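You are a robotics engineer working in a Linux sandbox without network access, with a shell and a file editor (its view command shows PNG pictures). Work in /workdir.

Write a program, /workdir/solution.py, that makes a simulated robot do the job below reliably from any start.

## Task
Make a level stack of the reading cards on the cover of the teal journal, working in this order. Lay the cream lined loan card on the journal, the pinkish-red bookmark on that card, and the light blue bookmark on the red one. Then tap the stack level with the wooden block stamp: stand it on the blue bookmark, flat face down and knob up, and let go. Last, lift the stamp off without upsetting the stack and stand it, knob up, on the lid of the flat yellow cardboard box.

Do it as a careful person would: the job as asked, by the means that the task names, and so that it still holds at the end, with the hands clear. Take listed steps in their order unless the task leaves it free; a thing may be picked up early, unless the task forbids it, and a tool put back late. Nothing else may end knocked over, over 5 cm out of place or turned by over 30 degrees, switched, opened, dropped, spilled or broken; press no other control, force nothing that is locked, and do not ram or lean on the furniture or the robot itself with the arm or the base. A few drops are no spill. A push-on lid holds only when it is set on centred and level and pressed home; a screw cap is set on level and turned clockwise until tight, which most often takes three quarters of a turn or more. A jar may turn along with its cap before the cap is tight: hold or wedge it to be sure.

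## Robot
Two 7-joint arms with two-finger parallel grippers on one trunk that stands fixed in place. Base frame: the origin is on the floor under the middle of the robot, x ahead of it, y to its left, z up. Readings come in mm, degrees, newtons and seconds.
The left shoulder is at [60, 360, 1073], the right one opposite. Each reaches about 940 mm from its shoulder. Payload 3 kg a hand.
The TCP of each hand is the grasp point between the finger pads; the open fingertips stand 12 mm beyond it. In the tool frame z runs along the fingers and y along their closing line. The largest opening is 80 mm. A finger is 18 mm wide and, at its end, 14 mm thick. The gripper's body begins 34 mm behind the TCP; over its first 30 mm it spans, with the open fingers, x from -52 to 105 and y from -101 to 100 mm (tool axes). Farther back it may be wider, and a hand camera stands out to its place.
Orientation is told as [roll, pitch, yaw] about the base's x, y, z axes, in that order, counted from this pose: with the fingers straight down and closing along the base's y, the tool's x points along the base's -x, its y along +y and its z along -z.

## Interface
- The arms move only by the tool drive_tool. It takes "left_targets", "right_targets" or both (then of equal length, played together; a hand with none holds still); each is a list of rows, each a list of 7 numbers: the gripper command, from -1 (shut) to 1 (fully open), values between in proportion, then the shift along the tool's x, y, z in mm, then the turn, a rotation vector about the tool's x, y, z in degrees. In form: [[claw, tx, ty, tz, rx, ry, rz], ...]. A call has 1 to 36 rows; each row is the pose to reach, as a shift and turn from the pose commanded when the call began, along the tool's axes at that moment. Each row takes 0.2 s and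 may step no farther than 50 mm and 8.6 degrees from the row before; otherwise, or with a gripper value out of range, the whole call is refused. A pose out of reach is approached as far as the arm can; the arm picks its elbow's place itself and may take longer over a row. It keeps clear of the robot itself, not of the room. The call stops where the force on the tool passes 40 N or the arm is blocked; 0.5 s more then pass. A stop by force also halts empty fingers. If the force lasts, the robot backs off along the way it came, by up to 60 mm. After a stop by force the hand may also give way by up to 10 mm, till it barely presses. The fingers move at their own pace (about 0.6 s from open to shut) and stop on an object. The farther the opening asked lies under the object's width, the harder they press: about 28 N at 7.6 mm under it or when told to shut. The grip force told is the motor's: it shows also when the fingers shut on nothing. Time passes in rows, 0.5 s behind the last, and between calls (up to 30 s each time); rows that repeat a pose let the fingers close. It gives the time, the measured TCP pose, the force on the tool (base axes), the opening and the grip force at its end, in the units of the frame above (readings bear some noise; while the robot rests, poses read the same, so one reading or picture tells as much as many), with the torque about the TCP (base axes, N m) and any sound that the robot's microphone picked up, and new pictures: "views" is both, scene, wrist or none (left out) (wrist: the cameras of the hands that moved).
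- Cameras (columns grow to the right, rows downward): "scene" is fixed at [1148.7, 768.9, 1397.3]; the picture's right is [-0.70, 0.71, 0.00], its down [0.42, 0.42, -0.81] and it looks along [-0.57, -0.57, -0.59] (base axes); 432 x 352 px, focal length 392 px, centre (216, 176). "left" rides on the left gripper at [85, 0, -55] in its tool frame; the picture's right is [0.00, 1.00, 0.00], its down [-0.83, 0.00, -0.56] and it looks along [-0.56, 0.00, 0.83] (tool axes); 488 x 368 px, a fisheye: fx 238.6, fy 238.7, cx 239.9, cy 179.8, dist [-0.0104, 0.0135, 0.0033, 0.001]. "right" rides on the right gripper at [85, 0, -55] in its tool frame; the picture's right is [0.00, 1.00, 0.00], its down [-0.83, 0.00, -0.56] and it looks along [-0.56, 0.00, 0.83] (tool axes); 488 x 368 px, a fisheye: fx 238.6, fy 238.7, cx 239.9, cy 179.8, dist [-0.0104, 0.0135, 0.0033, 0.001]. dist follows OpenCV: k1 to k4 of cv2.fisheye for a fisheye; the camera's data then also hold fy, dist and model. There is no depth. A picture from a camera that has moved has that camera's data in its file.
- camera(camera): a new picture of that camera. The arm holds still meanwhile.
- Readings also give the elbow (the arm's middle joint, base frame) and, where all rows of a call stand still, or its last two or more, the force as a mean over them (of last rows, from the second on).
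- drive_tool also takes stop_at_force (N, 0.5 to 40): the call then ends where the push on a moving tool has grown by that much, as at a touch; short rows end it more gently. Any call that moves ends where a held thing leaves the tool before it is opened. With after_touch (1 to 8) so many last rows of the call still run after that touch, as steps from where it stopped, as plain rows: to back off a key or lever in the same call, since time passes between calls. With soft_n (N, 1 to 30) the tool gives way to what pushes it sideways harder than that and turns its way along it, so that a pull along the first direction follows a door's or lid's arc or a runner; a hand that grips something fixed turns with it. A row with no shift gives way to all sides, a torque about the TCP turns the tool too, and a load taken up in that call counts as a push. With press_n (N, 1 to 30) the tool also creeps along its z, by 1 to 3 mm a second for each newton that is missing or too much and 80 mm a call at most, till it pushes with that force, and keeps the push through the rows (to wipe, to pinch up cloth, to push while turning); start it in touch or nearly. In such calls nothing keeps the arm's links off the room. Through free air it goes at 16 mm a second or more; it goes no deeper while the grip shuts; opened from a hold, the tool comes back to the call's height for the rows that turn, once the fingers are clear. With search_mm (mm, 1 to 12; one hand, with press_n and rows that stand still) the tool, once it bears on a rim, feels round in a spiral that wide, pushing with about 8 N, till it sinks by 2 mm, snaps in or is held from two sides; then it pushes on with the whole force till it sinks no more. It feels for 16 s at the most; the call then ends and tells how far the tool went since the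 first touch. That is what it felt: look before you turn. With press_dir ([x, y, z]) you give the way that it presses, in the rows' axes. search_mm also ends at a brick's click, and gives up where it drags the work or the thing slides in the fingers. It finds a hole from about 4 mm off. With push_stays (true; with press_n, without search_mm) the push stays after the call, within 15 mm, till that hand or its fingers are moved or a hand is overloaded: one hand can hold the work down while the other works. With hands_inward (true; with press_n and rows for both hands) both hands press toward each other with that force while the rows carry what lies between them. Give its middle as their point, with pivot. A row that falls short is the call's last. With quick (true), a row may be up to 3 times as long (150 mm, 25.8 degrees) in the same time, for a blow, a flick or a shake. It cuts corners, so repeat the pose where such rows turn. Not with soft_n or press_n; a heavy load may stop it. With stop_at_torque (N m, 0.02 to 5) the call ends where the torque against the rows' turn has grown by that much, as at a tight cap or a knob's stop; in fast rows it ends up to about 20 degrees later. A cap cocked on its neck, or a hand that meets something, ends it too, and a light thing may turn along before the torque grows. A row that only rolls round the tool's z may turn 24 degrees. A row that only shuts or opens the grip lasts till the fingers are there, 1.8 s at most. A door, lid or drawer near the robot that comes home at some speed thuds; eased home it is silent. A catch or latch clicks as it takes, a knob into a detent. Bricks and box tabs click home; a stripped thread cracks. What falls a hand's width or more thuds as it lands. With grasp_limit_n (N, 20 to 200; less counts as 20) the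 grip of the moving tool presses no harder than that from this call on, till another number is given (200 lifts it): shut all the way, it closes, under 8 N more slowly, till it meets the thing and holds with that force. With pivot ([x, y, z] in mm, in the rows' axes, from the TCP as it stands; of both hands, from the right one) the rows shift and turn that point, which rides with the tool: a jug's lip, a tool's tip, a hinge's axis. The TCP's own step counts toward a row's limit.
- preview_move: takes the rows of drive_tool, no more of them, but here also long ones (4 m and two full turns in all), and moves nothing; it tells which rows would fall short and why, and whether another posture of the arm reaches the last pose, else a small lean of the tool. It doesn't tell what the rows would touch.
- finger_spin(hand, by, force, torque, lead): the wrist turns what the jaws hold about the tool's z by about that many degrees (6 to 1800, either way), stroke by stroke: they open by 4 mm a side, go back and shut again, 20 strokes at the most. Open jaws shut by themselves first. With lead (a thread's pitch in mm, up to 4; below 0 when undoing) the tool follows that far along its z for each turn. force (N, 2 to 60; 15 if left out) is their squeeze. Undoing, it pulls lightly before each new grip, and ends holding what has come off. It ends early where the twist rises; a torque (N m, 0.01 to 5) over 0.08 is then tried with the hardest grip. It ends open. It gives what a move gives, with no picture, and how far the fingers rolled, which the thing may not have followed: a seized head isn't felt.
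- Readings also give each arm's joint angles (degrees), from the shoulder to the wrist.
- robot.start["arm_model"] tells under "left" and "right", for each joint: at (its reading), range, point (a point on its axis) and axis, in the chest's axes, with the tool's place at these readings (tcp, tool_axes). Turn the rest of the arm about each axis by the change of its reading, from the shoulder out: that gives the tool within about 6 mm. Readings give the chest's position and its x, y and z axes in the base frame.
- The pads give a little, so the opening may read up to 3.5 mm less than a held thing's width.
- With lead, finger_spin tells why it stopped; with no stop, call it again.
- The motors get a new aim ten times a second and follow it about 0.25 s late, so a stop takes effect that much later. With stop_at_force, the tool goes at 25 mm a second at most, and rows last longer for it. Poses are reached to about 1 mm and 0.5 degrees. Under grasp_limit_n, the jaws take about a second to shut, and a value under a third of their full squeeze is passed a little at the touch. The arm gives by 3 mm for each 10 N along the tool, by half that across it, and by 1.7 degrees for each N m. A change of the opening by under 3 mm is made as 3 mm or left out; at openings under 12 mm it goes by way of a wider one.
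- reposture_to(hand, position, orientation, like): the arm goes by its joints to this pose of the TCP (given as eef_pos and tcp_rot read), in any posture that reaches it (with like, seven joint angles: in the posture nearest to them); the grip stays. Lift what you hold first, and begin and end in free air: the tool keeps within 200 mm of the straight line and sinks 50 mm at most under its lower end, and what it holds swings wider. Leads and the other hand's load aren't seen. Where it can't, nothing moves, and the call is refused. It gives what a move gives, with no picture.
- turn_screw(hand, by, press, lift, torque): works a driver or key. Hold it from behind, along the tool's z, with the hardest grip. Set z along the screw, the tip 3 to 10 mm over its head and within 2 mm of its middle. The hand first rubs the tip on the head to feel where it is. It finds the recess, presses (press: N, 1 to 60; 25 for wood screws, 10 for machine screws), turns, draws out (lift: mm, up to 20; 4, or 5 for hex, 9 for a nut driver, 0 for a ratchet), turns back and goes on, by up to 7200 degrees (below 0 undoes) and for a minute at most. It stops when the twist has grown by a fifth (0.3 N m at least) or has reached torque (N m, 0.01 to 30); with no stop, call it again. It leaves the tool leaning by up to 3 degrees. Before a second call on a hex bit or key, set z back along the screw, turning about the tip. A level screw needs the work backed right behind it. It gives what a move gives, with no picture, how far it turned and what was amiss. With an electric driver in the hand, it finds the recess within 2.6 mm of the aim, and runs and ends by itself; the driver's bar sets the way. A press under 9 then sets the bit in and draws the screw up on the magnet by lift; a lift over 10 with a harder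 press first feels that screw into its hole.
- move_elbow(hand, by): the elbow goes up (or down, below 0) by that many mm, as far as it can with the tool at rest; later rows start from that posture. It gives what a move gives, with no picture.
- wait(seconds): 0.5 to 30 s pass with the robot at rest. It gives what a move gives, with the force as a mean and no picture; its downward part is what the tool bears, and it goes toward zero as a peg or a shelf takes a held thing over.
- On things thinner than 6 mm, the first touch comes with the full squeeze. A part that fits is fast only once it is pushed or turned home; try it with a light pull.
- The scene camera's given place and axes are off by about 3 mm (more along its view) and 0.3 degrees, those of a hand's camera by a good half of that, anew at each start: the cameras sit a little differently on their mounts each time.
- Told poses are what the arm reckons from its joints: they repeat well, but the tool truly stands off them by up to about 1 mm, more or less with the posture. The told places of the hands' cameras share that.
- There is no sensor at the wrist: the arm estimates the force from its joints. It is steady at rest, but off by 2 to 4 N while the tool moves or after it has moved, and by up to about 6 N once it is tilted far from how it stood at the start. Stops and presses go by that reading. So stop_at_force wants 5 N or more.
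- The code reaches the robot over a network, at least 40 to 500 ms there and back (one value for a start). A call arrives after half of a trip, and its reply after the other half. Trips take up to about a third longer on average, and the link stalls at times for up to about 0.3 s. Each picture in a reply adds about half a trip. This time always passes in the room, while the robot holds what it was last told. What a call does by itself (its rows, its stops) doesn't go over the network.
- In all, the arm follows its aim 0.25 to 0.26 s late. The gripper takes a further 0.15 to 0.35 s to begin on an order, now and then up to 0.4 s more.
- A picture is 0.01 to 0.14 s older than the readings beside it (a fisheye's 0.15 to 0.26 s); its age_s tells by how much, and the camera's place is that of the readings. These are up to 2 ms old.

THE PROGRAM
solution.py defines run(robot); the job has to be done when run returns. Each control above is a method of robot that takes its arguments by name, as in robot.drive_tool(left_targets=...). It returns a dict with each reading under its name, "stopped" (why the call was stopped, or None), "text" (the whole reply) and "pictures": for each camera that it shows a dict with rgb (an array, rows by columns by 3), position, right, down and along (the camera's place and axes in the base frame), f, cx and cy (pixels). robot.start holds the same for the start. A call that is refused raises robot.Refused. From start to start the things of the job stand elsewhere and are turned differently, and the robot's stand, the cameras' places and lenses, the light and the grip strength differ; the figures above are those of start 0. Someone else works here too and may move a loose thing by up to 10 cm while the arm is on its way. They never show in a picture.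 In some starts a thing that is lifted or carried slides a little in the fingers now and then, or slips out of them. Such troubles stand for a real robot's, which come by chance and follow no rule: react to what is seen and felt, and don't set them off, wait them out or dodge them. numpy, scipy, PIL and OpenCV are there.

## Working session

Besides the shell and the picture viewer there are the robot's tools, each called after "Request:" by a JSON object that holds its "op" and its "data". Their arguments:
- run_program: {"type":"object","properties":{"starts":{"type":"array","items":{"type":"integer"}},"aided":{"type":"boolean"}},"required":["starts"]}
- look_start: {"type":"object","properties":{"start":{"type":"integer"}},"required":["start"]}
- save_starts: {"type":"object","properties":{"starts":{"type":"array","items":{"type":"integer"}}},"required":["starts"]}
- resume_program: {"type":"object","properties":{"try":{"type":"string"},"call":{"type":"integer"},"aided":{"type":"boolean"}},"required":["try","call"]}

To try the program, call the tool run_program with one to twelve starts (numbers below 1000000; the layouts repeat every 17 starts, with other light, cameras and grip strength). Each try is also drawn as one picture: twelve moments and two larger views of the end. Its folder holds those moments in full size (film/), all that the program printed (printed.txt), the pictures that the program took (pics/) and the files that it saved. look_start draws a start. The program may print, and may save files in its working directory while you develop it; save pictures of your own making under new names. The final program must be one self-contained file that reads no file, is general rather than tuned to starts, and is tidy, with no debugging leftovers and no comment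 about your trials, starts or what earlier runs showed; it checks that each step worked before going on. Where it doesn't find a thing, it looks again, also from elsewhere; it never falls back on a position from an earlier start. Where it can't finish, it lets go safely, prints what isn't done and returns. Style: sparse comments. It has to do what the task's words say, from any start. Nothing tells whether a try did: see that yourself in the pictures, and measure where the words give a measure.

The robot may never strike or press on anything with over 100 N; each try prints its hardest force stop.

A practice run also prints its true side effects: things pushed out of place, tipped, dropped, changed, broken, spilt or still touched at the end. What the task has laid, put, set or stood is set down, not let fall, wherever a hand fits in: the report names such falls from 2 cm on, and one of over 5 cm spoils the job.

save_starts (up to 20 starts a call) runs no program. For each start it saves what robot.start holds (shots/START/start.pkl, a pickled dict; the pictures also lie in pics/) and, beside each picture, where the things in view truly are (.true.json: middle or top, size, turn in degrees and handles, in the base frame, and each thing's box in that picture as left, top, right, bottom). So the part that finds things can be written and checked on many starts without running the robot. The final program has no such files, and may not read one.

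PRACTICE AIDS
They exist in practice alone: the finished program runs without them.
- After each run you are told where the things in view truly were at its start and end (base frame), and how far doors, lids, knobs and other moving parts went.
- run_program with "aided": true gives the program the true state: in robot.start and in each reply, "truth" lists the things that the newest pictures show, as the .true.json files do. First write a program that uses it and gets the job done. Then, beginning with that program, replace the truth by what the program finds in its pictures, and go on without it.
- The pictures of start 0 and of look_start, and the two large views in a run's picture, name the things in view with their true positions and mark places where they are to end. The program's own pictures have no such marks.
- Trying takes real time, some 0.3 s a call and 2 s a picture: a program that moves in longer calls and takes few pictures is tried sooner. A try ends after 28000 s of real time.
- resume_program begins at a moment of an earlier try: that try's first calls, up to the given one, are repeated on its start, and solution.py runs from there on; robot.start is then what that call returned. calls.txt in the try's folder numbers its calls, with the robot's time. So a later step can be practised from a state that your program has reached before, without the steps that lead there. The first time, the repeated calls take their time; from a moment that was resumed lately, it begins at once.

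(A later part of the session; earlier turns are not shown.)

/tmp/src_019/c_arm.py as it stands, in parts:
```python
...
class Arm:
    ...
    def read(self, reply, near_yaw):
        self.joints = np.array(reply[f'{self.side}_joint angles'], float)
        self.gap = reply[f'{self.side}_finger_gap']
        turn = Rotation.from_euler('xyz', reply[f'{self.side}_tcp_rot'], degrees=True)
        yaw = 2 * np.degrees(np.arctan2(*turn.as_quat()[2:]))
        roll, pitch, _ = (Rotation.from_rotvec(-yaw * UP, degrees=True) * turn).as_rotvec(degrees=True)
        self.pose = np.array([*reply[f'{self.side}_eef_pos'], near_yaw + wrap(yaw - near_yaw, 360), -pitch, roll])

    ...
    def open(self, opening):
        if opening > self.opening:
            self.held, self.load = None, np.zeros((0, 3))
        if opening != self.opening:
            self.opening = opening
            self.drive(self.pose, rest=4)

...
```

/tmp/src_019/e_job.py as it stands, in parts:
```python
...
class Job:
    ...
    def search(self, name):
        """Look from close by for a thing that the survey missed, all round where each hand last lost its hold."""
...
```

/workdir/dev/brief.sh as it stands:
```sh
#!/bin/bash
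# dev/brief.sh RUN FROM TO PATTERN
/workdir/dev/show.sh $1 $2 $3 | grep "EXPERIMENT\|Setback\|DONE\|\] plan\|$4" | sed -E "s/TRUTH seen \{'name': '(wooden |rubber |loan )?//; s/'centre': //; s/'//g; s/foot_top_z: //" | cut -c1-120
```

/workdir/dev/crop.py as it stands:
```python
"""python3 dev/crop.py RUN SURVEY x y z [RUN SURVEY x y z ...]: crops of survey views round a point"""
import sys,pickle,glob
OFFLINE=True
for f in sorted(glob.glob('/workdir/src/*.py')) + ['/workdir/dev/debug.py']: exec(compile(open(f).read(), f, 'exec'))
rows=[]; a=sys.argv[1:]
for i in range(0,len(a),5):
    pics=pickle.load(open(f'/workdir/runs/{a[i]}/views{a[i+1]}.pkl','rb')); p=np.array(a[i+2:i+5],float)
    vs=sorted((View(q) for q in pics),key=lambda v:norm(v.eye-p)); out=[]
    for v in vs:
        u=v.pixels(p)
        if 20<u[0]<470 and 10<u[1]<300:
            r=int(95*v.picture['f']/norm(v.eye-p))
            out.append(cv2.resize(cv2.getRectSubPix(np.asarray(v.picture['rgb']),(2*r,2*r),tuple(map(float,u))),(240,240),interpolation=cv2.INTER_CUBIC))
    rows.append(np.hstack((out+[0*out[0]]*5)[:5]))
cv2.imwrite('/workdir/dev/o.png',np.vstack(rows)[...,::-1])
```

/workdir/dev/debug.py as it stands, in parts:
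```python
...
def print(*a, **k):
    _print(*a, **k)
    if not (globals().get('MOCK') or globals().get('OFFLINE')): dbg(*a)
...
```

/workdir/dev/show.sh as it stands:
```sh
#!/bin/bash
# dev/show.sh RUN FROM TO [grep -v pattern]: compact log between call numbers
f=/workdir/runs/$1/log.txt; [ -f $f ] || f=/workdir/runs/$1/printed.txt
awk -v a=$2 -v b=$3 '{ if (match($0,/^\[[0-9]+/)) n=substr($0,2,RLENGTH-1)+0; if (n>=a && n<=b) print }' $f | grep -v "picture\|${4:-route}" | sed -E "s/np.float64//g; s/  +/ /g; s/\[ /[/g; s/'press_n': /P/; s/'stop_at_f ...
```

```bash
cd /workdir && dev/show.sh 019_start6 199 201 | cut -c1-120;  dev/show.sh 019_start6 232 234 | cut -c1-120; dev/show.sh 019_start6 264 266 | cut -c1-120; dev/show.sh 019_start6 299 302 | cut -c1-120; ls runs/019_start6/views*; OMP_NUM_THREADS=1 python3 dev/crop.py 019_start6 3 807 204 774 019_start6 7 695 138 774
```

```text
[199] l 1 [800.2 228.5 830.7 -110.6 0.1 -0.3] gap 42 F [0 0 2] q [-12 60 33 70 -33 60 -86] 
[200] l 12 {S6} [801.4 229.3 795.5 -111.1 -0 0 ] gap 42 F [0 1 0] q [-11 63 32 69 -34 57 -86] T10
[201] l 5 {S6} [800.8 228.6 795.4 -111 -0.2 0.3] gap 42 F [0 0 2] q [-11 63 31 70 -34 56 -86] T3
[201] Setback: the fingers met something beside the stamp
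[232] l 1 [804.6 225.8 829.6 66.2 -0.3 -0.1] gap 42 F [0 -3 1] q [4 55 9 70 -9 56 80] 
[233] l 12 {S6} [805.2 226 795.6 66.3 -0.3 -0.1] gap 42 F [-1 0 0] q [4 59 8 68 -9 53 80] T9
[234] l 5 {S6} [805.2 225.8 795.5 66.3 -0.2 -0.3] gap 42 F [0 0 1] q [4 59 8 69 -9 53 80] T2
[234] Setback: the fingers met something beside the stamp
[264] l 1 [800.2 224.3 830.2 -39.9 -0.1 0.1] gap 42 F [-1 0 0] q [-4 56 21 71 -21 56 -20] 
[265] l 12 {S6} [800.4 224.7 782.4 -39.9 -0.2 0.4] gap 42 F [0 0 2] q [-2 61 19 69 -22 53 -20] T12
[266] l 2 {S6} [800 224 782.3 -39.9 0.4 0.4] gap 42 F [-1 0 2] q [-3 61 19 70 -21 52 -20] T2
[266] Setback: the fingers met something beside the stamp
[299] l 1 [799.1 228.6 832.3 -109.8 -0.3 -0.1] gap 42 F [0 1 1] q [-13 60 35 71 -35 60 -84] 
[300] l 12 {S6} [799.5 227.6 774.8 -109.9 0.2 -0.3] gap 42 F [0 0 1] q [-12 66 34 68 -38 57 -84] 
[301] l 5 [799.5 227.2 776.2 -109.9 0.4 0.2] gap 23.8 F [0 0 3] q [-12 66 34 68 -38 56 -84] 
[302] l 4 [798.7 227.8 800.1 -109.9 0.3 -0.1] gap 23.8 F [-2 -1 0] q [-13 63 35 70 -37 58 -84] 
runs/019_start6/views1.pkl
runs/019_start6/views10.pkl
runs/019_start6/views11.pkl
runs/019_start6/views12.pkl
runs/019_start6/views2.pkl
runs/019_start6/views3.pkl
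runs/019_start6/views4.pkl
runs/019_start6/views5.pkl
runs/019_start6/views6.pkl
runs/019_start6/views7.pkl
runs/019_start6/views8.pkl
runs/019_start6/views9.pkl
```

View /workdir/dev/o.png

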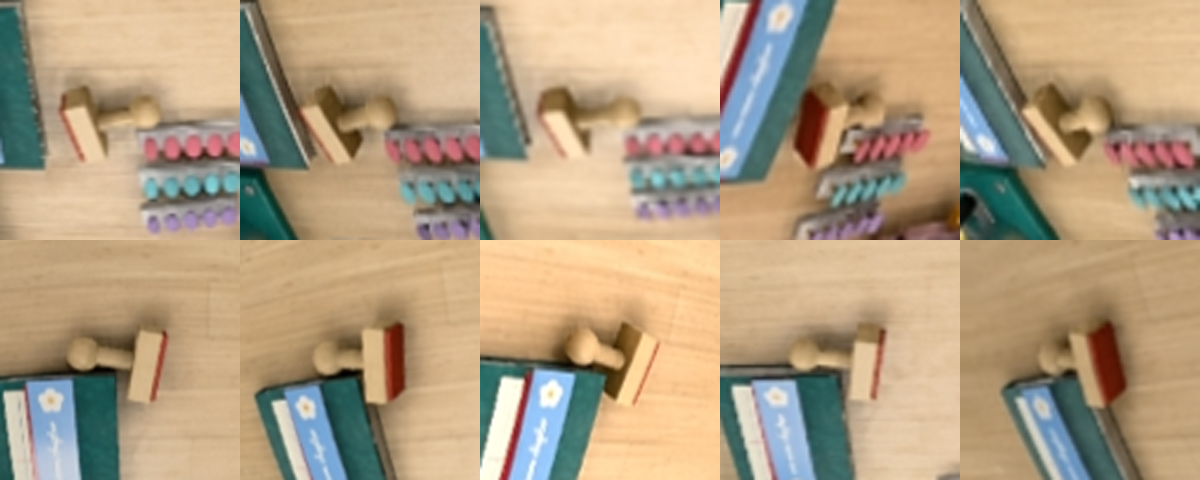

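```bash
cd /workdir && dev/brief.sh 019_start13 170 560 "TRUTH\|fallen stamp 0.[3-9]" | awk '!s[substr($0,index($0," "))]++ || /Setback|DONE/' | head -70
```

```text
[178] DONE 4
[178] plan stamp right 3.5 [0 0 60 150 0 0] 60 [608 -251 781] 292
[185] EXPERIMENT dropped stamp
[186] Setback: the stamp slipped from the fingers
[212] card, [617, 174, 778], yaw: 102, tilt: 0, [777, 778]}
[212] bookmark, [619, 167, 780], yaw: 103, tilt: 0, [778, 781]}
[212] bookmark, [641, 150, 783], yaw: -71, tilt: 0, [781, 784]}
[212] stamp, [593, 86, 784], yaw: 115, tilt: 117, [753, 814]}
[213] fallen stamp 0.42 [569.5 75.5 774.4 204 114 87 ]
[213] plan fallen stamp left 14.7 [24 0 15 35 0 0] 42 [575 2 759] 186
[217] fallen stamp 0.42 [507.5 151.1 825.4 5 30 1 ]
[219] fallen stamp 0.39 [542 108.6 829.9 74 41 35 ]
[221] fallen stamp 0.34 [528 162.1 830.4 29 17 64 ]
[223] fallen stamp 0.37 [498.5 85.1 803.9 -3 47 156 ]
[224] Setback: not found: fallen stamp
[251] fallen stamp 0.41 [569.5 75.5 774.4 205 115 88 ]
[251] plan fallen stamp left 16.6 [24 0 15 35 0 0] 42 [609 -25 759] 205
[255] fallen stamp 0.44 [456.3 146.4 810.4 7 46 -3 ]
[257] fallen stamp 0.48 [570.8 77.9 768.9 203 114 88 ]
[259] fallen stamp 0.34 [502.3 65.9 798.9 88 60 17 ]
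[261] fallen stamp 0.36 [504.8 70.9 817.9 346 45 161 ]
[262] Setback: not found: fallen stamp
[289] fallen stamp 0.38 [569.5 74.5 773.9 204 115 83 ]
[289] plan fallen stamp right 18.4 [26 1 17 215 12 0] 42 [575 2 759] 186
[293] fallen stamp 0.63 [573 76.6 771.9 204 115 87 ]
[293] plan fallen stamp right 11.2 [26 1 17 215 12 0] 42 [575 2 759] 186
[306] fallen stamp 0.61 [557.9 18.3 768.9 177 89 89 ]
[306] plan fallen stamp right 2.6 [26 0 20 0 -38 0] 42 [558 18 779] 267
[309] fallen stamp 0.68 [559.4 18 770.4 178 94 84 ]
[324] plan blue right 21.6 [-40 0 12 0 0 0] 52 [613 181 781] 98
[334] Setback: the blue slipped from the fingers
[360] card, [622, 165, 778], yaw: 103, tilt: 0, [777, 778]}
[360] bookmark, [624, 159, 780], yaw: 104, tilt: 0, [778, 781]}
[360] bookmark, [643, 151, 783], yaw: -95, tilt: 0, [781, 785]}
[360] stamp, [576, -27, 796], yaw: 6, tilt: 0, [760, 833]}
[361] fallen stamp 0.43 [573.5 -28 819.9 64 2 124 ]
[361] plan blue left 18.7 [50 -4 17 270 -20 0] 20 [737 171 759] 85
[381] plan blue left 14.8 [50 -6 15 270 0 0] 20 [754 124 759] 94
[386] plan blue left 18.7 [0 -6 15 270 0 0] 80 [754 182 759] 94
[404] Setback: not found: blue
[427] card, [623, 168, 778], yaw: 95, tilt: 0, [777, 778]}
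[427] bookmark, [640, 157, 780], yaw: 104, tilt: 0, [778, 781]}
[427] bookmark, [680, 155, 778], yaw: -84, tilt: 90, [760, 796]}
[428] fallen stamp 0.41 [573 -28 818.9 66 2 122 ]
[428] plan red left 12.8 [43 0 14 0 -15 0] 52 [614 185 778] 96
[431] plan red left 7.1 [43 0 14 0 -15 0] 52 [614 185 778] 96
[437] Setback: the red slipped from the fingers
[462] bookmark, [641, 158, 780], yaw: 104, tilt: 0, [778, 781]}
[463] fallen stamp 0.4 [573.5 -28 818.9 19 3 166 ]
[463] plan red left 14.6 [-20 0 12 180 0 0] 52 [614 184 778] 96
[469] Setback: the fingers met something beside the red
[494] bookmark, [700, 158, 761], yaw: -84, tilt: 180, [760, 763]}
[495] fallen stamp 0.45 [573.5 -28 820.9 63 2 128 ]
[495] plan red left 18.1 [40 0 12 180 0 0] 52 [615 185 778] 96
[513] DONE 2
[513] plan blue left 18.2 [-43 0 14 180 -15 0] 52 [611 186 781] 277
[522] Setback: not found: blue
[547] bookmark, [614, 185, 780], yaw: 97, tilt: 0, [778, 781]}
[548] fallen stamp 0.41 [573.5 -29 818.9 6 2 176 ]
```

```bash
cd /workdir && dev/show.sh 019_start13 324 334 | grep -v "flat" | cut -c1-130; dev/show.sh 019_start13 361 397 | grep -v "flat \(box\|journal\)\|stamp" | awk '!/flat/ || $5*sqrt($4)>.5' | sed 's/ q \[.*\]//' | cut -c1-130
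```

```text
[324] stamp 0.56 [576.8 -29.6 819.4 0 0 7 ]
[324] plan blue right 21.6 [-40 0 12 0 0 0] 52 [613 181 781] 98
[325] r 15 [654.7 108.3 860 108.1 0.1 -0.2] gap 59.7 F [-1 0 0] q [21 55 26 70 -25 60 -59] 
[326] r 5 [654.6 108.3 860 108.1 0.1 -0.2] gap 51.5 F [-1 0 0] q [21 55 26 70 -25 60 -59] 
[328] r 1 [654.5 112.7 845.2 108.9 -0.1 0.1] gap 51.5 F [1 0 1] q [22 58 26 68 -25 60 -59] 
[329] r 10 {S6} [655.4 111.3 795.7 108.9 0.1 -0.2] gap 51.5 F [1 -1 1] q [22 62 24 67 -26 56 -59] 
[330] r 9 {S5} [654.9 112.1 789.3 108.9 0.1 -0.2] gap 51.8 F [3 -1 1] q [23 63 24 66 -26 56 -59] T8
[331] r 1 [654.7 112.2 791.2 108.9 0.1 -0.2] gap 51.5 F [1 -1 1] q [23 63 24 66 -26 56 -59] 
[332] r 5 [654.5 112 791.2 108.9 -0.1 0.2] gap 34.6 F [1 -1 0] q [23 63 24 66 -26 56 -59] 
[333] r 4 [654.8 112.4 815.7 108.9 -0.1 0.2] gap 34.6 F [0 0 -1] q [22 60 25 67 -26 58 -59] 
[334] r 9 [624.7 135.9 842.4 99.9 -0 0 ] gap 18.5 F [2 1 0] q [25 56 24 71 -24 58 -48] stopped in row 6 (right hand): the held thi
[334] Setback: the blue slipped from the fingers
[361] flat blue 0.79 0.97 [641.7 149.3 777.7] 84.8 
[361] flat red 0.56 0.71 [859.4 -31.6 759.4] 157.8 
[361] plan blue left 18.7 [50 -4 17 270 -20 0] 20 [737 171 759] 85
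[362] l 19 [673.3 196.2 860.3 -5.2 -19.9 0.2] gap 79.9 F [1 3 0] 
[363] l 5 [673.2 196.4 860.3 -5.2 -19.9 0.2] gap 20.5 F [1 2 0] 
[364] flat blue 0.99 0.9 [641.8 150.1 777.7] 85.1 
[364] flat blue 0.87 0.9 [641.8 150.1 777.7] 85.1 
[365] l 1 [669.6 197.9 847.5 -4.7 -20.2 -0.3] gap 20.5 F [1 0 1] 
[366] l 11 {S6} [650.5 199.1 800.7 -5 -20.1 0.1] gap 20.5 F [2 -1 1] 
[367] l 8 {S5} [650.7 199.6 796.8 -5 -20 0 ] gap 20.5 F [2 0 2] T6
[368] l 6 {S5} [650.8 199.6 796.8 -5 -20 0 ] gap 20.5 F [2 1 2] T3
[369] l 3 {P5} [650.5 199.8 796.5 -5.1 -20 -0.1] gap 20.5 F [2 1 6] 
[370] l 13 {P5, S20} [701.5 210.9 787.5 -5 -20.1 0.1] gap 20.5 F [1 1 0] 
[371] l 12 {P5, S20} [746.1 220.6 774 -5.6 -20.1 0 ] gap 20.5 F [-3 1 6] 
[372] l 2 [746.8 220.7 787.8 -5.5 -19.9 0 ] gap 20.5 F [2 1 0] 
[373] l 5 [768.9 218.3 839 -5.5 -20 0 ] gap 20.5 F [2 1 0] 
[374] flat blue 0.81 0.9 [673.7 153.3 776.9] 94.4 
[375] l 8 [739.4 218.1 919.3 -5.5 -20 0.1] gap 20.5 F [1 1 0] 
[377] l 7 [719 328.7 968.8 -5.5 -20 0 ] gap 20.5 F [2 0 0] 
[379] l 9 [768.5 217.9 839.1 -5.5 -20 0.1] gap 20.5 F [1 1 1] 
[380] l 11 [612.5 183.1 862.9 7.8 -0.2 -0.4] gap 20.5 F [3 1 0] 
[381] flat red 0.52 0.75 [640.1 154.7 777.7] 115.6 
[381] plan blue left 14.8 [50 -6 15 270 0 0] 20 [754 124 759] 94
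[382] l 5 [675.9 203 844.4 4.5 0.1 0.1] gap 20.5 F [1 1 2] 
[384] l 7 [645.8 203.3 924.8 4.5 0.1 -0 ] gap 20.5 F [1 1 0] 
[385] flat blue 0.51 0.88 [683.9 157.3 759.4] 96.9 
[385] flat blue 0.58 0.85 [685.8 141.4 759.4] 97 
[386] l 7 [675.9 203.3 843.9 4.5 0.1 0.1] gap 20.5 F [1 0 -1] 
[386] plan blue left 18.7 [0 -6 15 270 0 0] 80 [754 182 759] 94
[387] l 5 [691.8 141.4 844.8 6.8 -0 0 ] gap 20.5 F [2 -1 1] 
[388] l 5 [691.7 141.4 844.7 6.8 -0 0 ] gap 79.9 F [2 -1 1] 
[389] flat blue 0.73 0.79 [685.6 144.9 759.4] 95.7 
[389] flat blue 0.65 0.79 [683.3 168.5 759.4] 95.4 
[390] l 1 [691.4 145.3 829.4 5.7 -0 0 ] gap 79.9 F [2 -1 1] 
[391] l 10 {S6} [692.2 146.7 781 5.8 -0 0 ] gap 79.9 F [2 1 5] 
[392] l 9 {S5} [691.1 145.2 771.7 5.7 -0 0 ] gap 79.9 F [1 0 0] T9
[393] l 3 {P7} [691.2 145.2 771.7 5.8 -0 0 ] gap 79.9 F [-1 2 6] 
[394] l 21 {P7, S20} [703.2 152.1 771.7 5.3 -0.1 0 ] gap 79.9 F [1 3 0] T9
[395] l 2 [702.9 151.6 786.8 5.3 -0 0 ] gap 79.9 F [0 1 2] 
[396] l 5 [703.6 152.5 841.4 5.3 -0 0 ] gap 79.9 F [0 1 1] 
```

```bash
cd /workdir && cat dev/looks.py | head -12; ls runs/019_start13/look3[6-9]*.pkl | tr '\n' ' '
```

```text
import sys,pickle,numpy as np
from PIL import Image
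ims=[]
for a in sys.argv[1:]:
    if '_' in a: run=a
    else: ims.append(Image.fromarray(np.asarray(pickle.load(open(f'/workdir/runs/{run}/look{int(a):03d}.pkl','rb'))['picture']['rgb'])))
c=min(3,len(ims)); S=Image.new('RGB',(488*c,368*((len(ims)+c-1)//c)))
for k,i in enumerate(ims): S.paste(i,(488*(k%c),368*(k//c)))
S.save('/workdir/dev/o.png')
runs/019_start13/look360.pkl runs/019_start13/look364.pkl runs/019_start13/look374.pkl runs/019_start13/look376.pkl runs/019_start13/look378.pkl runs/019_start13/look381.pkl runs/019_start13/look383.pkl runs/019_start13/look385.pkl runs/019_start13/look389.pkl runs/019_start13/look397.pkl runs/019_start13/look399.pkl 
```

```bash
cd /workdir && python3 dev/looks.py 019_start13 364 374 389 397 $(ls runs/019_start13/look5[12]*.pkl | sed -n 2,3p | sed 's/.*look//; s/.pkl//')
```

```text
(no output)
```

View /workdir/dev/o.png

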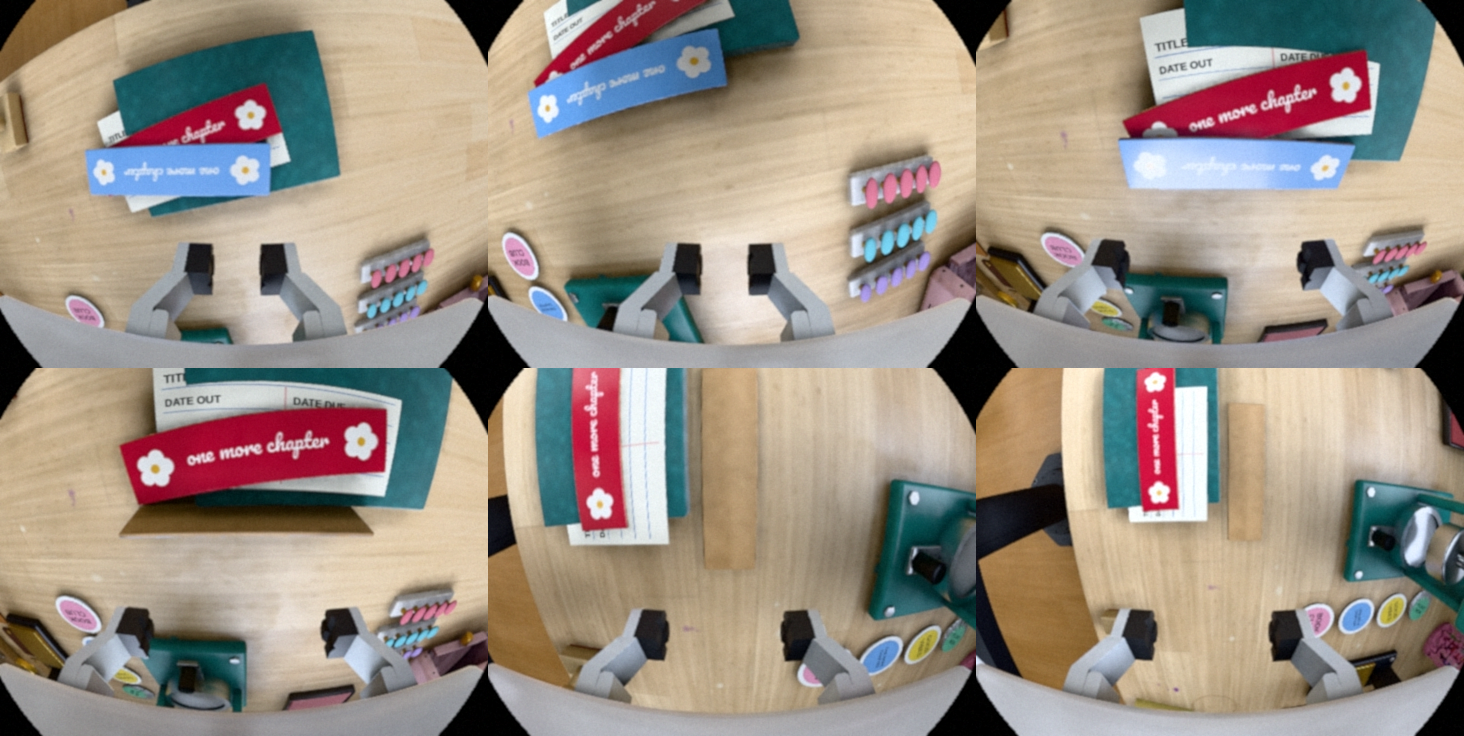

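```bash
cd /workdir
u() { awk '!s[substr($0,index($0," "))]++ || /Setback|DONE/'; }
grep -n "Setback" runs/019_start{2,7,8,5,9}/log.txt | grep -v slipped | sed 's/runs.019_//; s/.log.txt:[0-9]*:/ /'; dev/brief.sh 019_start2 225 400 "TRUTH.*stamp\|stamp 0.[3-9]" | u | head -40
```

```text
start2 [309 657s] Setback: not found: stamp
start2 [352 780s] Setback: not found: stamp
start2 [395 898s] Setback: not found: stamp
start7 [140 318s] Setback: not found: card
start8 [341 852s] Setback: not found: journal
start8 [375 945s] Setback: the fingers met something beside the red
start8 [451 1129s] Setback: there is no way to handle the blue
start5 [222 470s] Setback: there is no way to handle the fallen stamp
start9 [174 381s] Setback: there is no way to handle the fallen stamp
[237] DONE 2
[237] plan blue left 5 [0 0 12 180 0 0] 52 [583 36 781] 103
[239] plan blue left 6.4 [0 0 12 180 0 0] 52 [583 36 781] 103
[254] DONE 3
[254] plan stamp left 1.6 [0 0 60 180 0 0] 60 [583 36 784] 102
[257] stamp 0.56 [779.5 81 820.1 0 0 41 ]
[263] EXPERIMENT dropped stamp
[264] Setback: the stamp slipped from the fingers
[289] stamp, [759, 38, 774], yaw: -103, tilt: 92, [759, 789]}
[290] stamp 0.31 [439 624 820.1 0 0 7 ]
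[290] fallen stamp 0.32 [783 33 774.1 347 90 86 ]
[293] fallen stamp 0.43 [489.3 86.4 810.1 273 56 -4 ]
[295] fallen stamp 0.49 [478.8 207.4 823.1 251 54 30 ]
[297] fallen stamp 0.49 [784.8 33.9 770.6 347 89 91 ]
[299] fallen stamp 0.41 [723.3 66.9 817.6 124 45 120 ]
[303] fallen stamp 0.42 [505.4 99.7 805.6 244 60 46 ]
[305] fallen stamp 0.4 [450.9 241.7 812.6 285 30 78 ]
[307] stamp 0.36 [550.9 -80.8 820.1 0 0 93 ]
[307] fallen stamp 0.45 [701.4 21.7 820.6 211 55 67 ]
[309] fallen stamp 0.36 [538.4 130.7 813.6 284 25 168 ]
[309] Setback: not found: stamp
[334] stamp 0.35 [907.5 -182 820.1 0 0 5 ]
[334] fallen stamp 0.32 [783 32.5 774.1 346 91 90 ]
[337] fallen stamp 0.43 [479.8 84.4 813.6 252 58 29 ]
[339] fallen stamp 0.47 [479.8 208.4 820.6 251 54 29 ]
[341] fallen stamp 0.5 [786.3 33.9 770.1 347 88 90 ]
[343] fallen stamp 0.39 [726.3 63.4 810.6 127 49 118 ]
[346] fallen stamp 0.42 [511.4 104.2 799.6 242 56 45 ]
[348] fallen stamp 0.39 [445.9 235.2 822.6 286 30 79 ]
[350] stamp 0.36 [550.9 -81.8 820.1 0 0 93 ]
[350] fallen stamp 0.45 [703.4 21.7 819.6 212 54 68 ]
[352] fallen stamp 0.38 [539.4 136.7 834.6 286 17 165 ]
[352] Setback: not found: stamp
[377] fallen stamp 0.32 [780.5 34.5 775.6 346 93 83 ]
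[380] fallen stamp 0.41 [485.8 80.4 820.1 271 57 -2 ]
[382] fallen stamp 0.46 [480.3 205.4 820.6 253 55 28 ]
[384] fallen stamp 0.49 [785.3 33.4 769.6 349 92 90 ]
[386] stamp 0.3 [650.3 62.9 820.1 0 0 103 ]
[386] fallen stamp 0.41 [722.3 66.9 814.1 132 49 123 ]
[389] fallen stamp 0.4 [508.9 103.2 802.1 242 56 45 ]
```

```bash
cd /workdir && u() { awk '!s[substr($0,index($0," "))]++ || /Setback|DONE/'; }
dev/brief.sh 019_start7 95 175 "TRUTH.*\(card\|bookm\)\|flat card 0.[5-9]\|flat red 0.[7-9]" | u | head -22; echo; dev/brief.sh 019_start8 280 480 "TRUTH\|flat journal 0.[6-9]" | u | head -50
```

```text
[115] card, [633, 197, 778], yaw: 81, tilt: 0, [777, 779]}
[115] bookmark, [655, 131, 780], yaw: 84, tilt: 0, [778, 781]}
[115] bookmark, [719, -131, 761], yaw: -55, tilt: 0, [760, 763]}
[116] flat red 0.7 0.89 [663.8 116.7 759.9] 83.7 
[116] flat red 0.81 0.89 [655.3 120.3 759.9] 84.7 
[116] flat red 0.82 0.88 [654.9 109 759.9] 85.3 
[116] flat red 0.83 0.99 [658.1 107.7 759.9] 85.4 
[116] flat red 0.76 0.83 [668.4 107.1 759.9] 85.8 
[116] flat red 0.8 0.93 [664.9 143.5 759.9] 85.2 
[116] flat red 0.8 0.86 [663.6 152.4 759.9] 84.3 
[116] flat red 0.78 1 [663 151.8 759.9] 83.3 
[116] flat red 0.76 0.84 [675.4 162.2 759.9] 81.6 
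[116] flat red 0.72 0.72 [850.1 378.8 759.9] 92.7 
[116] flat card 0.88 0.97 [630.7 193.3 777.4] -99.1 
[116] flat card 0.76 0.97 [630.8 193.3 777.4] 80.9 
[116] flat card 0.51 0.72 [651.9 163.7 777.4] 171.1 
[116] plan red left 11.7 [-50 0 15 270 0 0] 20 [723 54 760] 84
[119] flat red 0.71 0.38 [660.6 107.9 759.9] 84.7 
[119] flat red 0.74 0.57 [664.9 153.2 759.9] 84.4 
[119] flat red 0.88 0.93 [654.3 129 777.4] 84.3 
[119] plan red left 2.1 [0 0 15 270 0 0] 80 [723 54 760] 84
[122] flat red 0.97 1 [653.5 129.1 778.2] 84.7 

[296] card, [658, 176, 778], yaw: 5, tilt: 0, [777, 778]}
[296] bookmark, [627, 198, 780], yaw: 7, tilt: 0, [778, 781]}
[296] bookmark, [627, 199, 783], yaw: -173, tilt: 0, [781, 784]}
[296] stamp, [639, -2, 796], yaw: 179, tilt: 0, [760, 833]}
[297] flat journal 0.76 0.86 [659.5 181.2 760 ] 3.5 
[297] flat journal 0.64 0.86 [659.5 181.2 760 ] 3.5 
[297] plan blue left 22 [0 4 17 90 -20 0] 20 [648 358 760] 367
[316] flat journal 0.74 0.65 [659.6 188.9 760 ] 3.8 
[316] flat journal 0.62 0.64 [659.6 188.9 760 ] 3.8 
[323] plan blue left 12.1 [0 4 17 270 20 0] 20 [647 328 760] 364
[336] flat journal 0.61 0.59 [660.4 180.3 760 ] 4 
[340] flat journal 0.72 0.62 [660.7 180.8 760 ] 3.8 
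[340] flat journal 0.6 0.62 [660.8 180.8 760 ] 3.8 
[341] Setback: not found: journal
[367] bookmark, [628, 202, 780], yaw: 7, tilt: 0, [778, 781]}
[367] bookmark, [630, 246, 772], yaw: -176, tilt: 36, [760, 784]}
[368] flat journal 0.66 0.72 [659.3 180.4 760 ] 4 
[368] plan red left 7.2 [0 0 12 180 0 0] 52 [660 183 778] 185
[375] Setback: the fingers met something beside the red
[400] bookmark, [630, 254, 761], yaw: -176, tilt: 0, [760, 763]}
[401] flat journal 0.64 0.8 [659.3 180.3 760 ] 3.7 
[401] plan red left 8 [0 0 12 0 0 0] 52 [660 183 778] 184
[413] flat journal 0.64 0.98 [661.3 181.9 760 ] 3.9 
[421] flat journal 0.79 0.97 [661.2 181.4 760 ] 4 
[421] flat journal 0.67 0.97 [661.2 181.4 760 ] 4 
[421] DONE 2
[421] plan blue left 8.5 [0 6 15 270 0 0] 20 [619 308 760] 364
[435] flat journal 0.87 1 [660.4 181.3 760 ] 4 
[435] flat journal 0.75 1 [660.4 181.3 760 ] 4 
[435] plan blue left 1.2 [0 0 15 270 0 0] 80 [647 328 760] -2
[448] flat journal 0.91 1 [660.4 181.2 760 ] 4 
[448] flat journal 0.79 1 [660.4 181.3 760 ] 4 
[448] plan blue left 17.2 [-40 0 12 180 0 0] 52 [661 186 781] 365
[451] Setback: there is no way to handle the blue
[477] bookmark, [662, 185, 780], yaw: 5, tilt: 0, [778, 781]}
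[477] bookmark, [632, 274, 761], yaw: -178, tilt: 0, [760, 763]}
[478] flat journal 0.71 0.88 [658.9 181.4 760 ] 3.9 
[478] plan blue left 3.4 [0 0 15 90 0 0] 80 [647 328 760] -2
```

```bash
cd /workdir && dev/show.sh 019_start8 421 451 | grep -v "flat \(box\|journal\|red\)\|stamp" | awk '!/flat/ || $5*sqrt($4)>.5' | sed 's/ q \[.*\]//' | cut -c1-110; dev/brief.sh 019_start7 123 230 "TRUTH.*\(card\|bookm\)" | head -20
```

```text
[421] DONE 2
[421] plan blue left 8.5 [0 6 15 270 0 0] 20 [619 308 760] 364
[422] l 19 [628 260.3 846 -85.9 -0.1 0.1] gap 51.8 F [-1 1 3] 
[423] l 5 [628 260.3 846 -85.9 -0.1 0.1] gap 19.8 F [0 1 3] 
[424] flat blue 0.99 1 [629.3 255.7 760 ] 364.1 
[424] flat blue 0.87 1 [629.3 255.7 760 ] 4.1 
[425] l 1 [628.7 261.6 829.8 -85.9 -0.1 0.1] gap 19.8 F [1 2 2] 
[426] l 10 {S6} [629 261.5 780.9 -85.9 -0.1 0.1] gap 19.8 F [1 1 1] 
[427] l 8 {S5} [629.7 262 775.6 -85.9 0.2 -0.3] gap 19.8 F [2 1 1] T7
[428] l 3 {P5} [629.5 261.5 775.4 -85.9 0.2 -0.1] gap 19.8 F [1 1 4] 
[429] l 15 {P5, S20} [622.6 290.2 773 -86.1 -0 -0.2] gap 19.8 F [0 1 1] 
[430] l 14 {P5, S20} [618.5 313.2 772.4 -86.3 -0 0 ] gap 19.8 F [1 -2 5] 
[431] l 2 [618.8 313.8 786.2 -86.1 -0 -0.2] gap 19.8 F [-1 0 2] 
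[432] l 5 [617.7 313 843 -86.1 -0.3 0.4] gap 19.8 F [1 -1 0] 
[433] flat blue 0.79 1 [627.9 262.7 760 ] 3.8 
[434] l 7 [662 185.5 863 -85.4 -0 -0.2] gap 19.8 F [2 1 2] 
[435] plan blue left 1.2 [0 0 15 270 0 0] 80 [647 328 760] -2
[436] l 7 [628.1 262.8 845.5 -86.1 0.1 0.1] gap 19.8 F [0 1 0] 
[437] l 5 [628.1 262.7 845.5 -86.1 0.1 0.1] gap 80 F [0 1 0] 
[438] flat blue 0.98 1 [627.8 261.4 760 ] 363.9 
[438] flat blue 0.86 1 [627.8 261.4 760 ] 3.9 
[439] l 1 [627.1 261.3 828.8 -86.1 0.1 0.1] gap 80 F [0 0 2] 
[440] l 10 {S6} [628.3 261.3 781 -86.1 0.1 0.1] gap 80 F [1 0 1] 
[441] l 9 {S5} [628.3 261.4 775.5 -86.1 0.1 0 ] gap 80 F [1 2 1] T8
[442] l 3 {P7} [628.6 261.3 775.4 -86.1 0.1 0 ] gap 80 F [-2 2 7] 
[443] l 17 {P7, S20} [646.6 326.7 772.4 -95.1 -0 0 ] gap 80 F [0 -3 5] 
[444] l 2 [646.2 328.2 785.2 -95 -0.2 -0.1] gap 80 F [0 0 0] 
[445] l 5 [646.7 326.5 842.4 -95.4 -0 -0.2] gap 80 F [0 3 1] 
[446] flat blue 0.87 1 [630.5 276.4 760 ] 1.8 
[447] l 9 [661.2 186.3 863.5 -85.2 0.3 0 ] gap 80 F [0 1 2] 
[448] plan blue left 17.2 [-40 0 12 180 0 0] 52 [661 186 781] 365
[449] l 19 [590.8 275.2 842.4 -178.2 -0.1 -0.1] gap 80 F [-1 0 1] 
[450] l 5 [590.8 275.1 842.3 -178.2 -0 -0.1] gap 52.1 F [-1 0 1] 
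[451] flat blue 0.98 1 [633.4 274.6 760 ] 361.9 
[451] flat blue 0.86 1 [633.4 274.6 760 ] 1.9 
[451] flat blue 0.54 0.8 [693.7 276.6 760 ] 1.9 
[451] Setback: there is no way to handle the blue
[140] Setback: not found: card
[163] card, [676, 166, 778], yaw: 79, tilt: 0, [777, 778]}
[163] bookmark, [719, 75, 761], yaw: 73, tilt: 0, [760, 763]}
[163] bookmark, [719, -131, 761], yaw: -55, tilt: 0, [760, 763]}
[164] plan card left 20.3 [0 0 13 180 0 0] 20 [705 319 760] -101
[178] plan card left 1.5 [0 0 13 180 0 0] 20 [699 373 760] -98
[188] plan card left 0.6 [0 0 13 90 0 0] 80 [623 394 760] -27
[191] plan card left 0 [0 0 13 90 0 0] 80 [623 394 760] -27
[200] plan card left 0.2 [0 0 13 90 0 0] 80 [623 398 760] -27
[210] plan card left 1.4 [25 0 13 90 0 0] 20 [557 395 760] -29
[221] plan card left 1.3 [25 0 13 90 0 0] 20 [557 393 760] -29
```

```bash
cd /workdir && cat > dev/drags3.py <<'E'
import re,glob,numpy as np
for f in sorted(glob.glob('/workdir/runs/01[3-9]*/log.txt')+glob.glob('/workdir/runs/02*/log.txt')):
    L=open(f).read().splitlines(); name=None
    for i,l in enumerate(L):
        m=re.search(r'plan (red|blue) \w+ \S+ \[(.*?)\] (20|80) ',l)
        if m: name=m[1]; grip=m[2].split(); op=m[3]; P=[]; before=None; continue
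        if '] plan' in l: name=None
        if not name: continue
        m=re.search(r'flat '+name+r' (\S+) (\S+) \[(.*?)\] (\S+)',l)
        if m and float(m[1])**.5*float(m[2])>.6:
            p=np.array(m[3].split(),float)
            if not P: before=p; yaw=float(m[4])
            elif before is not None:
                d=P[-1]-P[0]; a=abs((np.degrees(np.arctan2(d[1],d[0]))-yaw+90)%180-90)
                print(f[14:25],l.split()[0],name,op,grip[0],'z0 %.0f z1 %.0f'%(P[0][2],P[-1][2]),'dir %.0f'%a,'fingers %.0f'%np.hypot(*d[:2]),'thing %.0f'%np.hypot(*(p-before)[:2])); name=None
        m=re.search(r"press_n.*?\} \[(.*?)\]",l)
        if m: P.append(np.array(m[1].split(),float))
E
python3 dev/drags3.py
```

```text
014_start10 [269 red 20 50. z0 785 z1 774 dir 59 fingers 80 thing 54
014_start11 [73 red 20 25. z0 782 z1 784 dir 77 fingers 29 thing 34
014_start12 [74 red 80 0. z0 775 z1 775 dir 4 fingers 164 thing 170
014_start12 [209 red 20 50. z0 780 z1 772 dir 19 fingers 77 thing 31
014_start3/ [98 red 20 50. z0 783 z1 775 dir 10 fingers 100 thing 83
014_start6/ [240 red 20 -50. z0 779 z1 772 dir 29 fingers 98 thing 43
014_start8/ [98 red 20 -50. z0 785 z1 775 dir 4 fingers 131 thing 91
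016_start45 [126 red 80 0. z0 775 z1 775 dir 74 fingers 58 thing 58
019_start10 [130 red 20 -50. z0 784 z1 775 dir 40 fingers 65 thing 69
019_start13 [374 blue 20 50. z0 796 z1 774 dir 73 fingers 98 thing 32
019_start7/ [131 red 80 0. z0 794 z1 775 dir 48 fingers 103 thing 85
019_start8/ [312 blue 20 0. z0 799 z1 775 dir 76 fingers 161 thing 29
019_start8/ [433 blue 20 0. z0 775 z1 772 dir 82 fingers 53 thing 7
019_start8/ [446 blue 80 0. z0 775 z1 772 dir 71 fingers 68 thing 15
```

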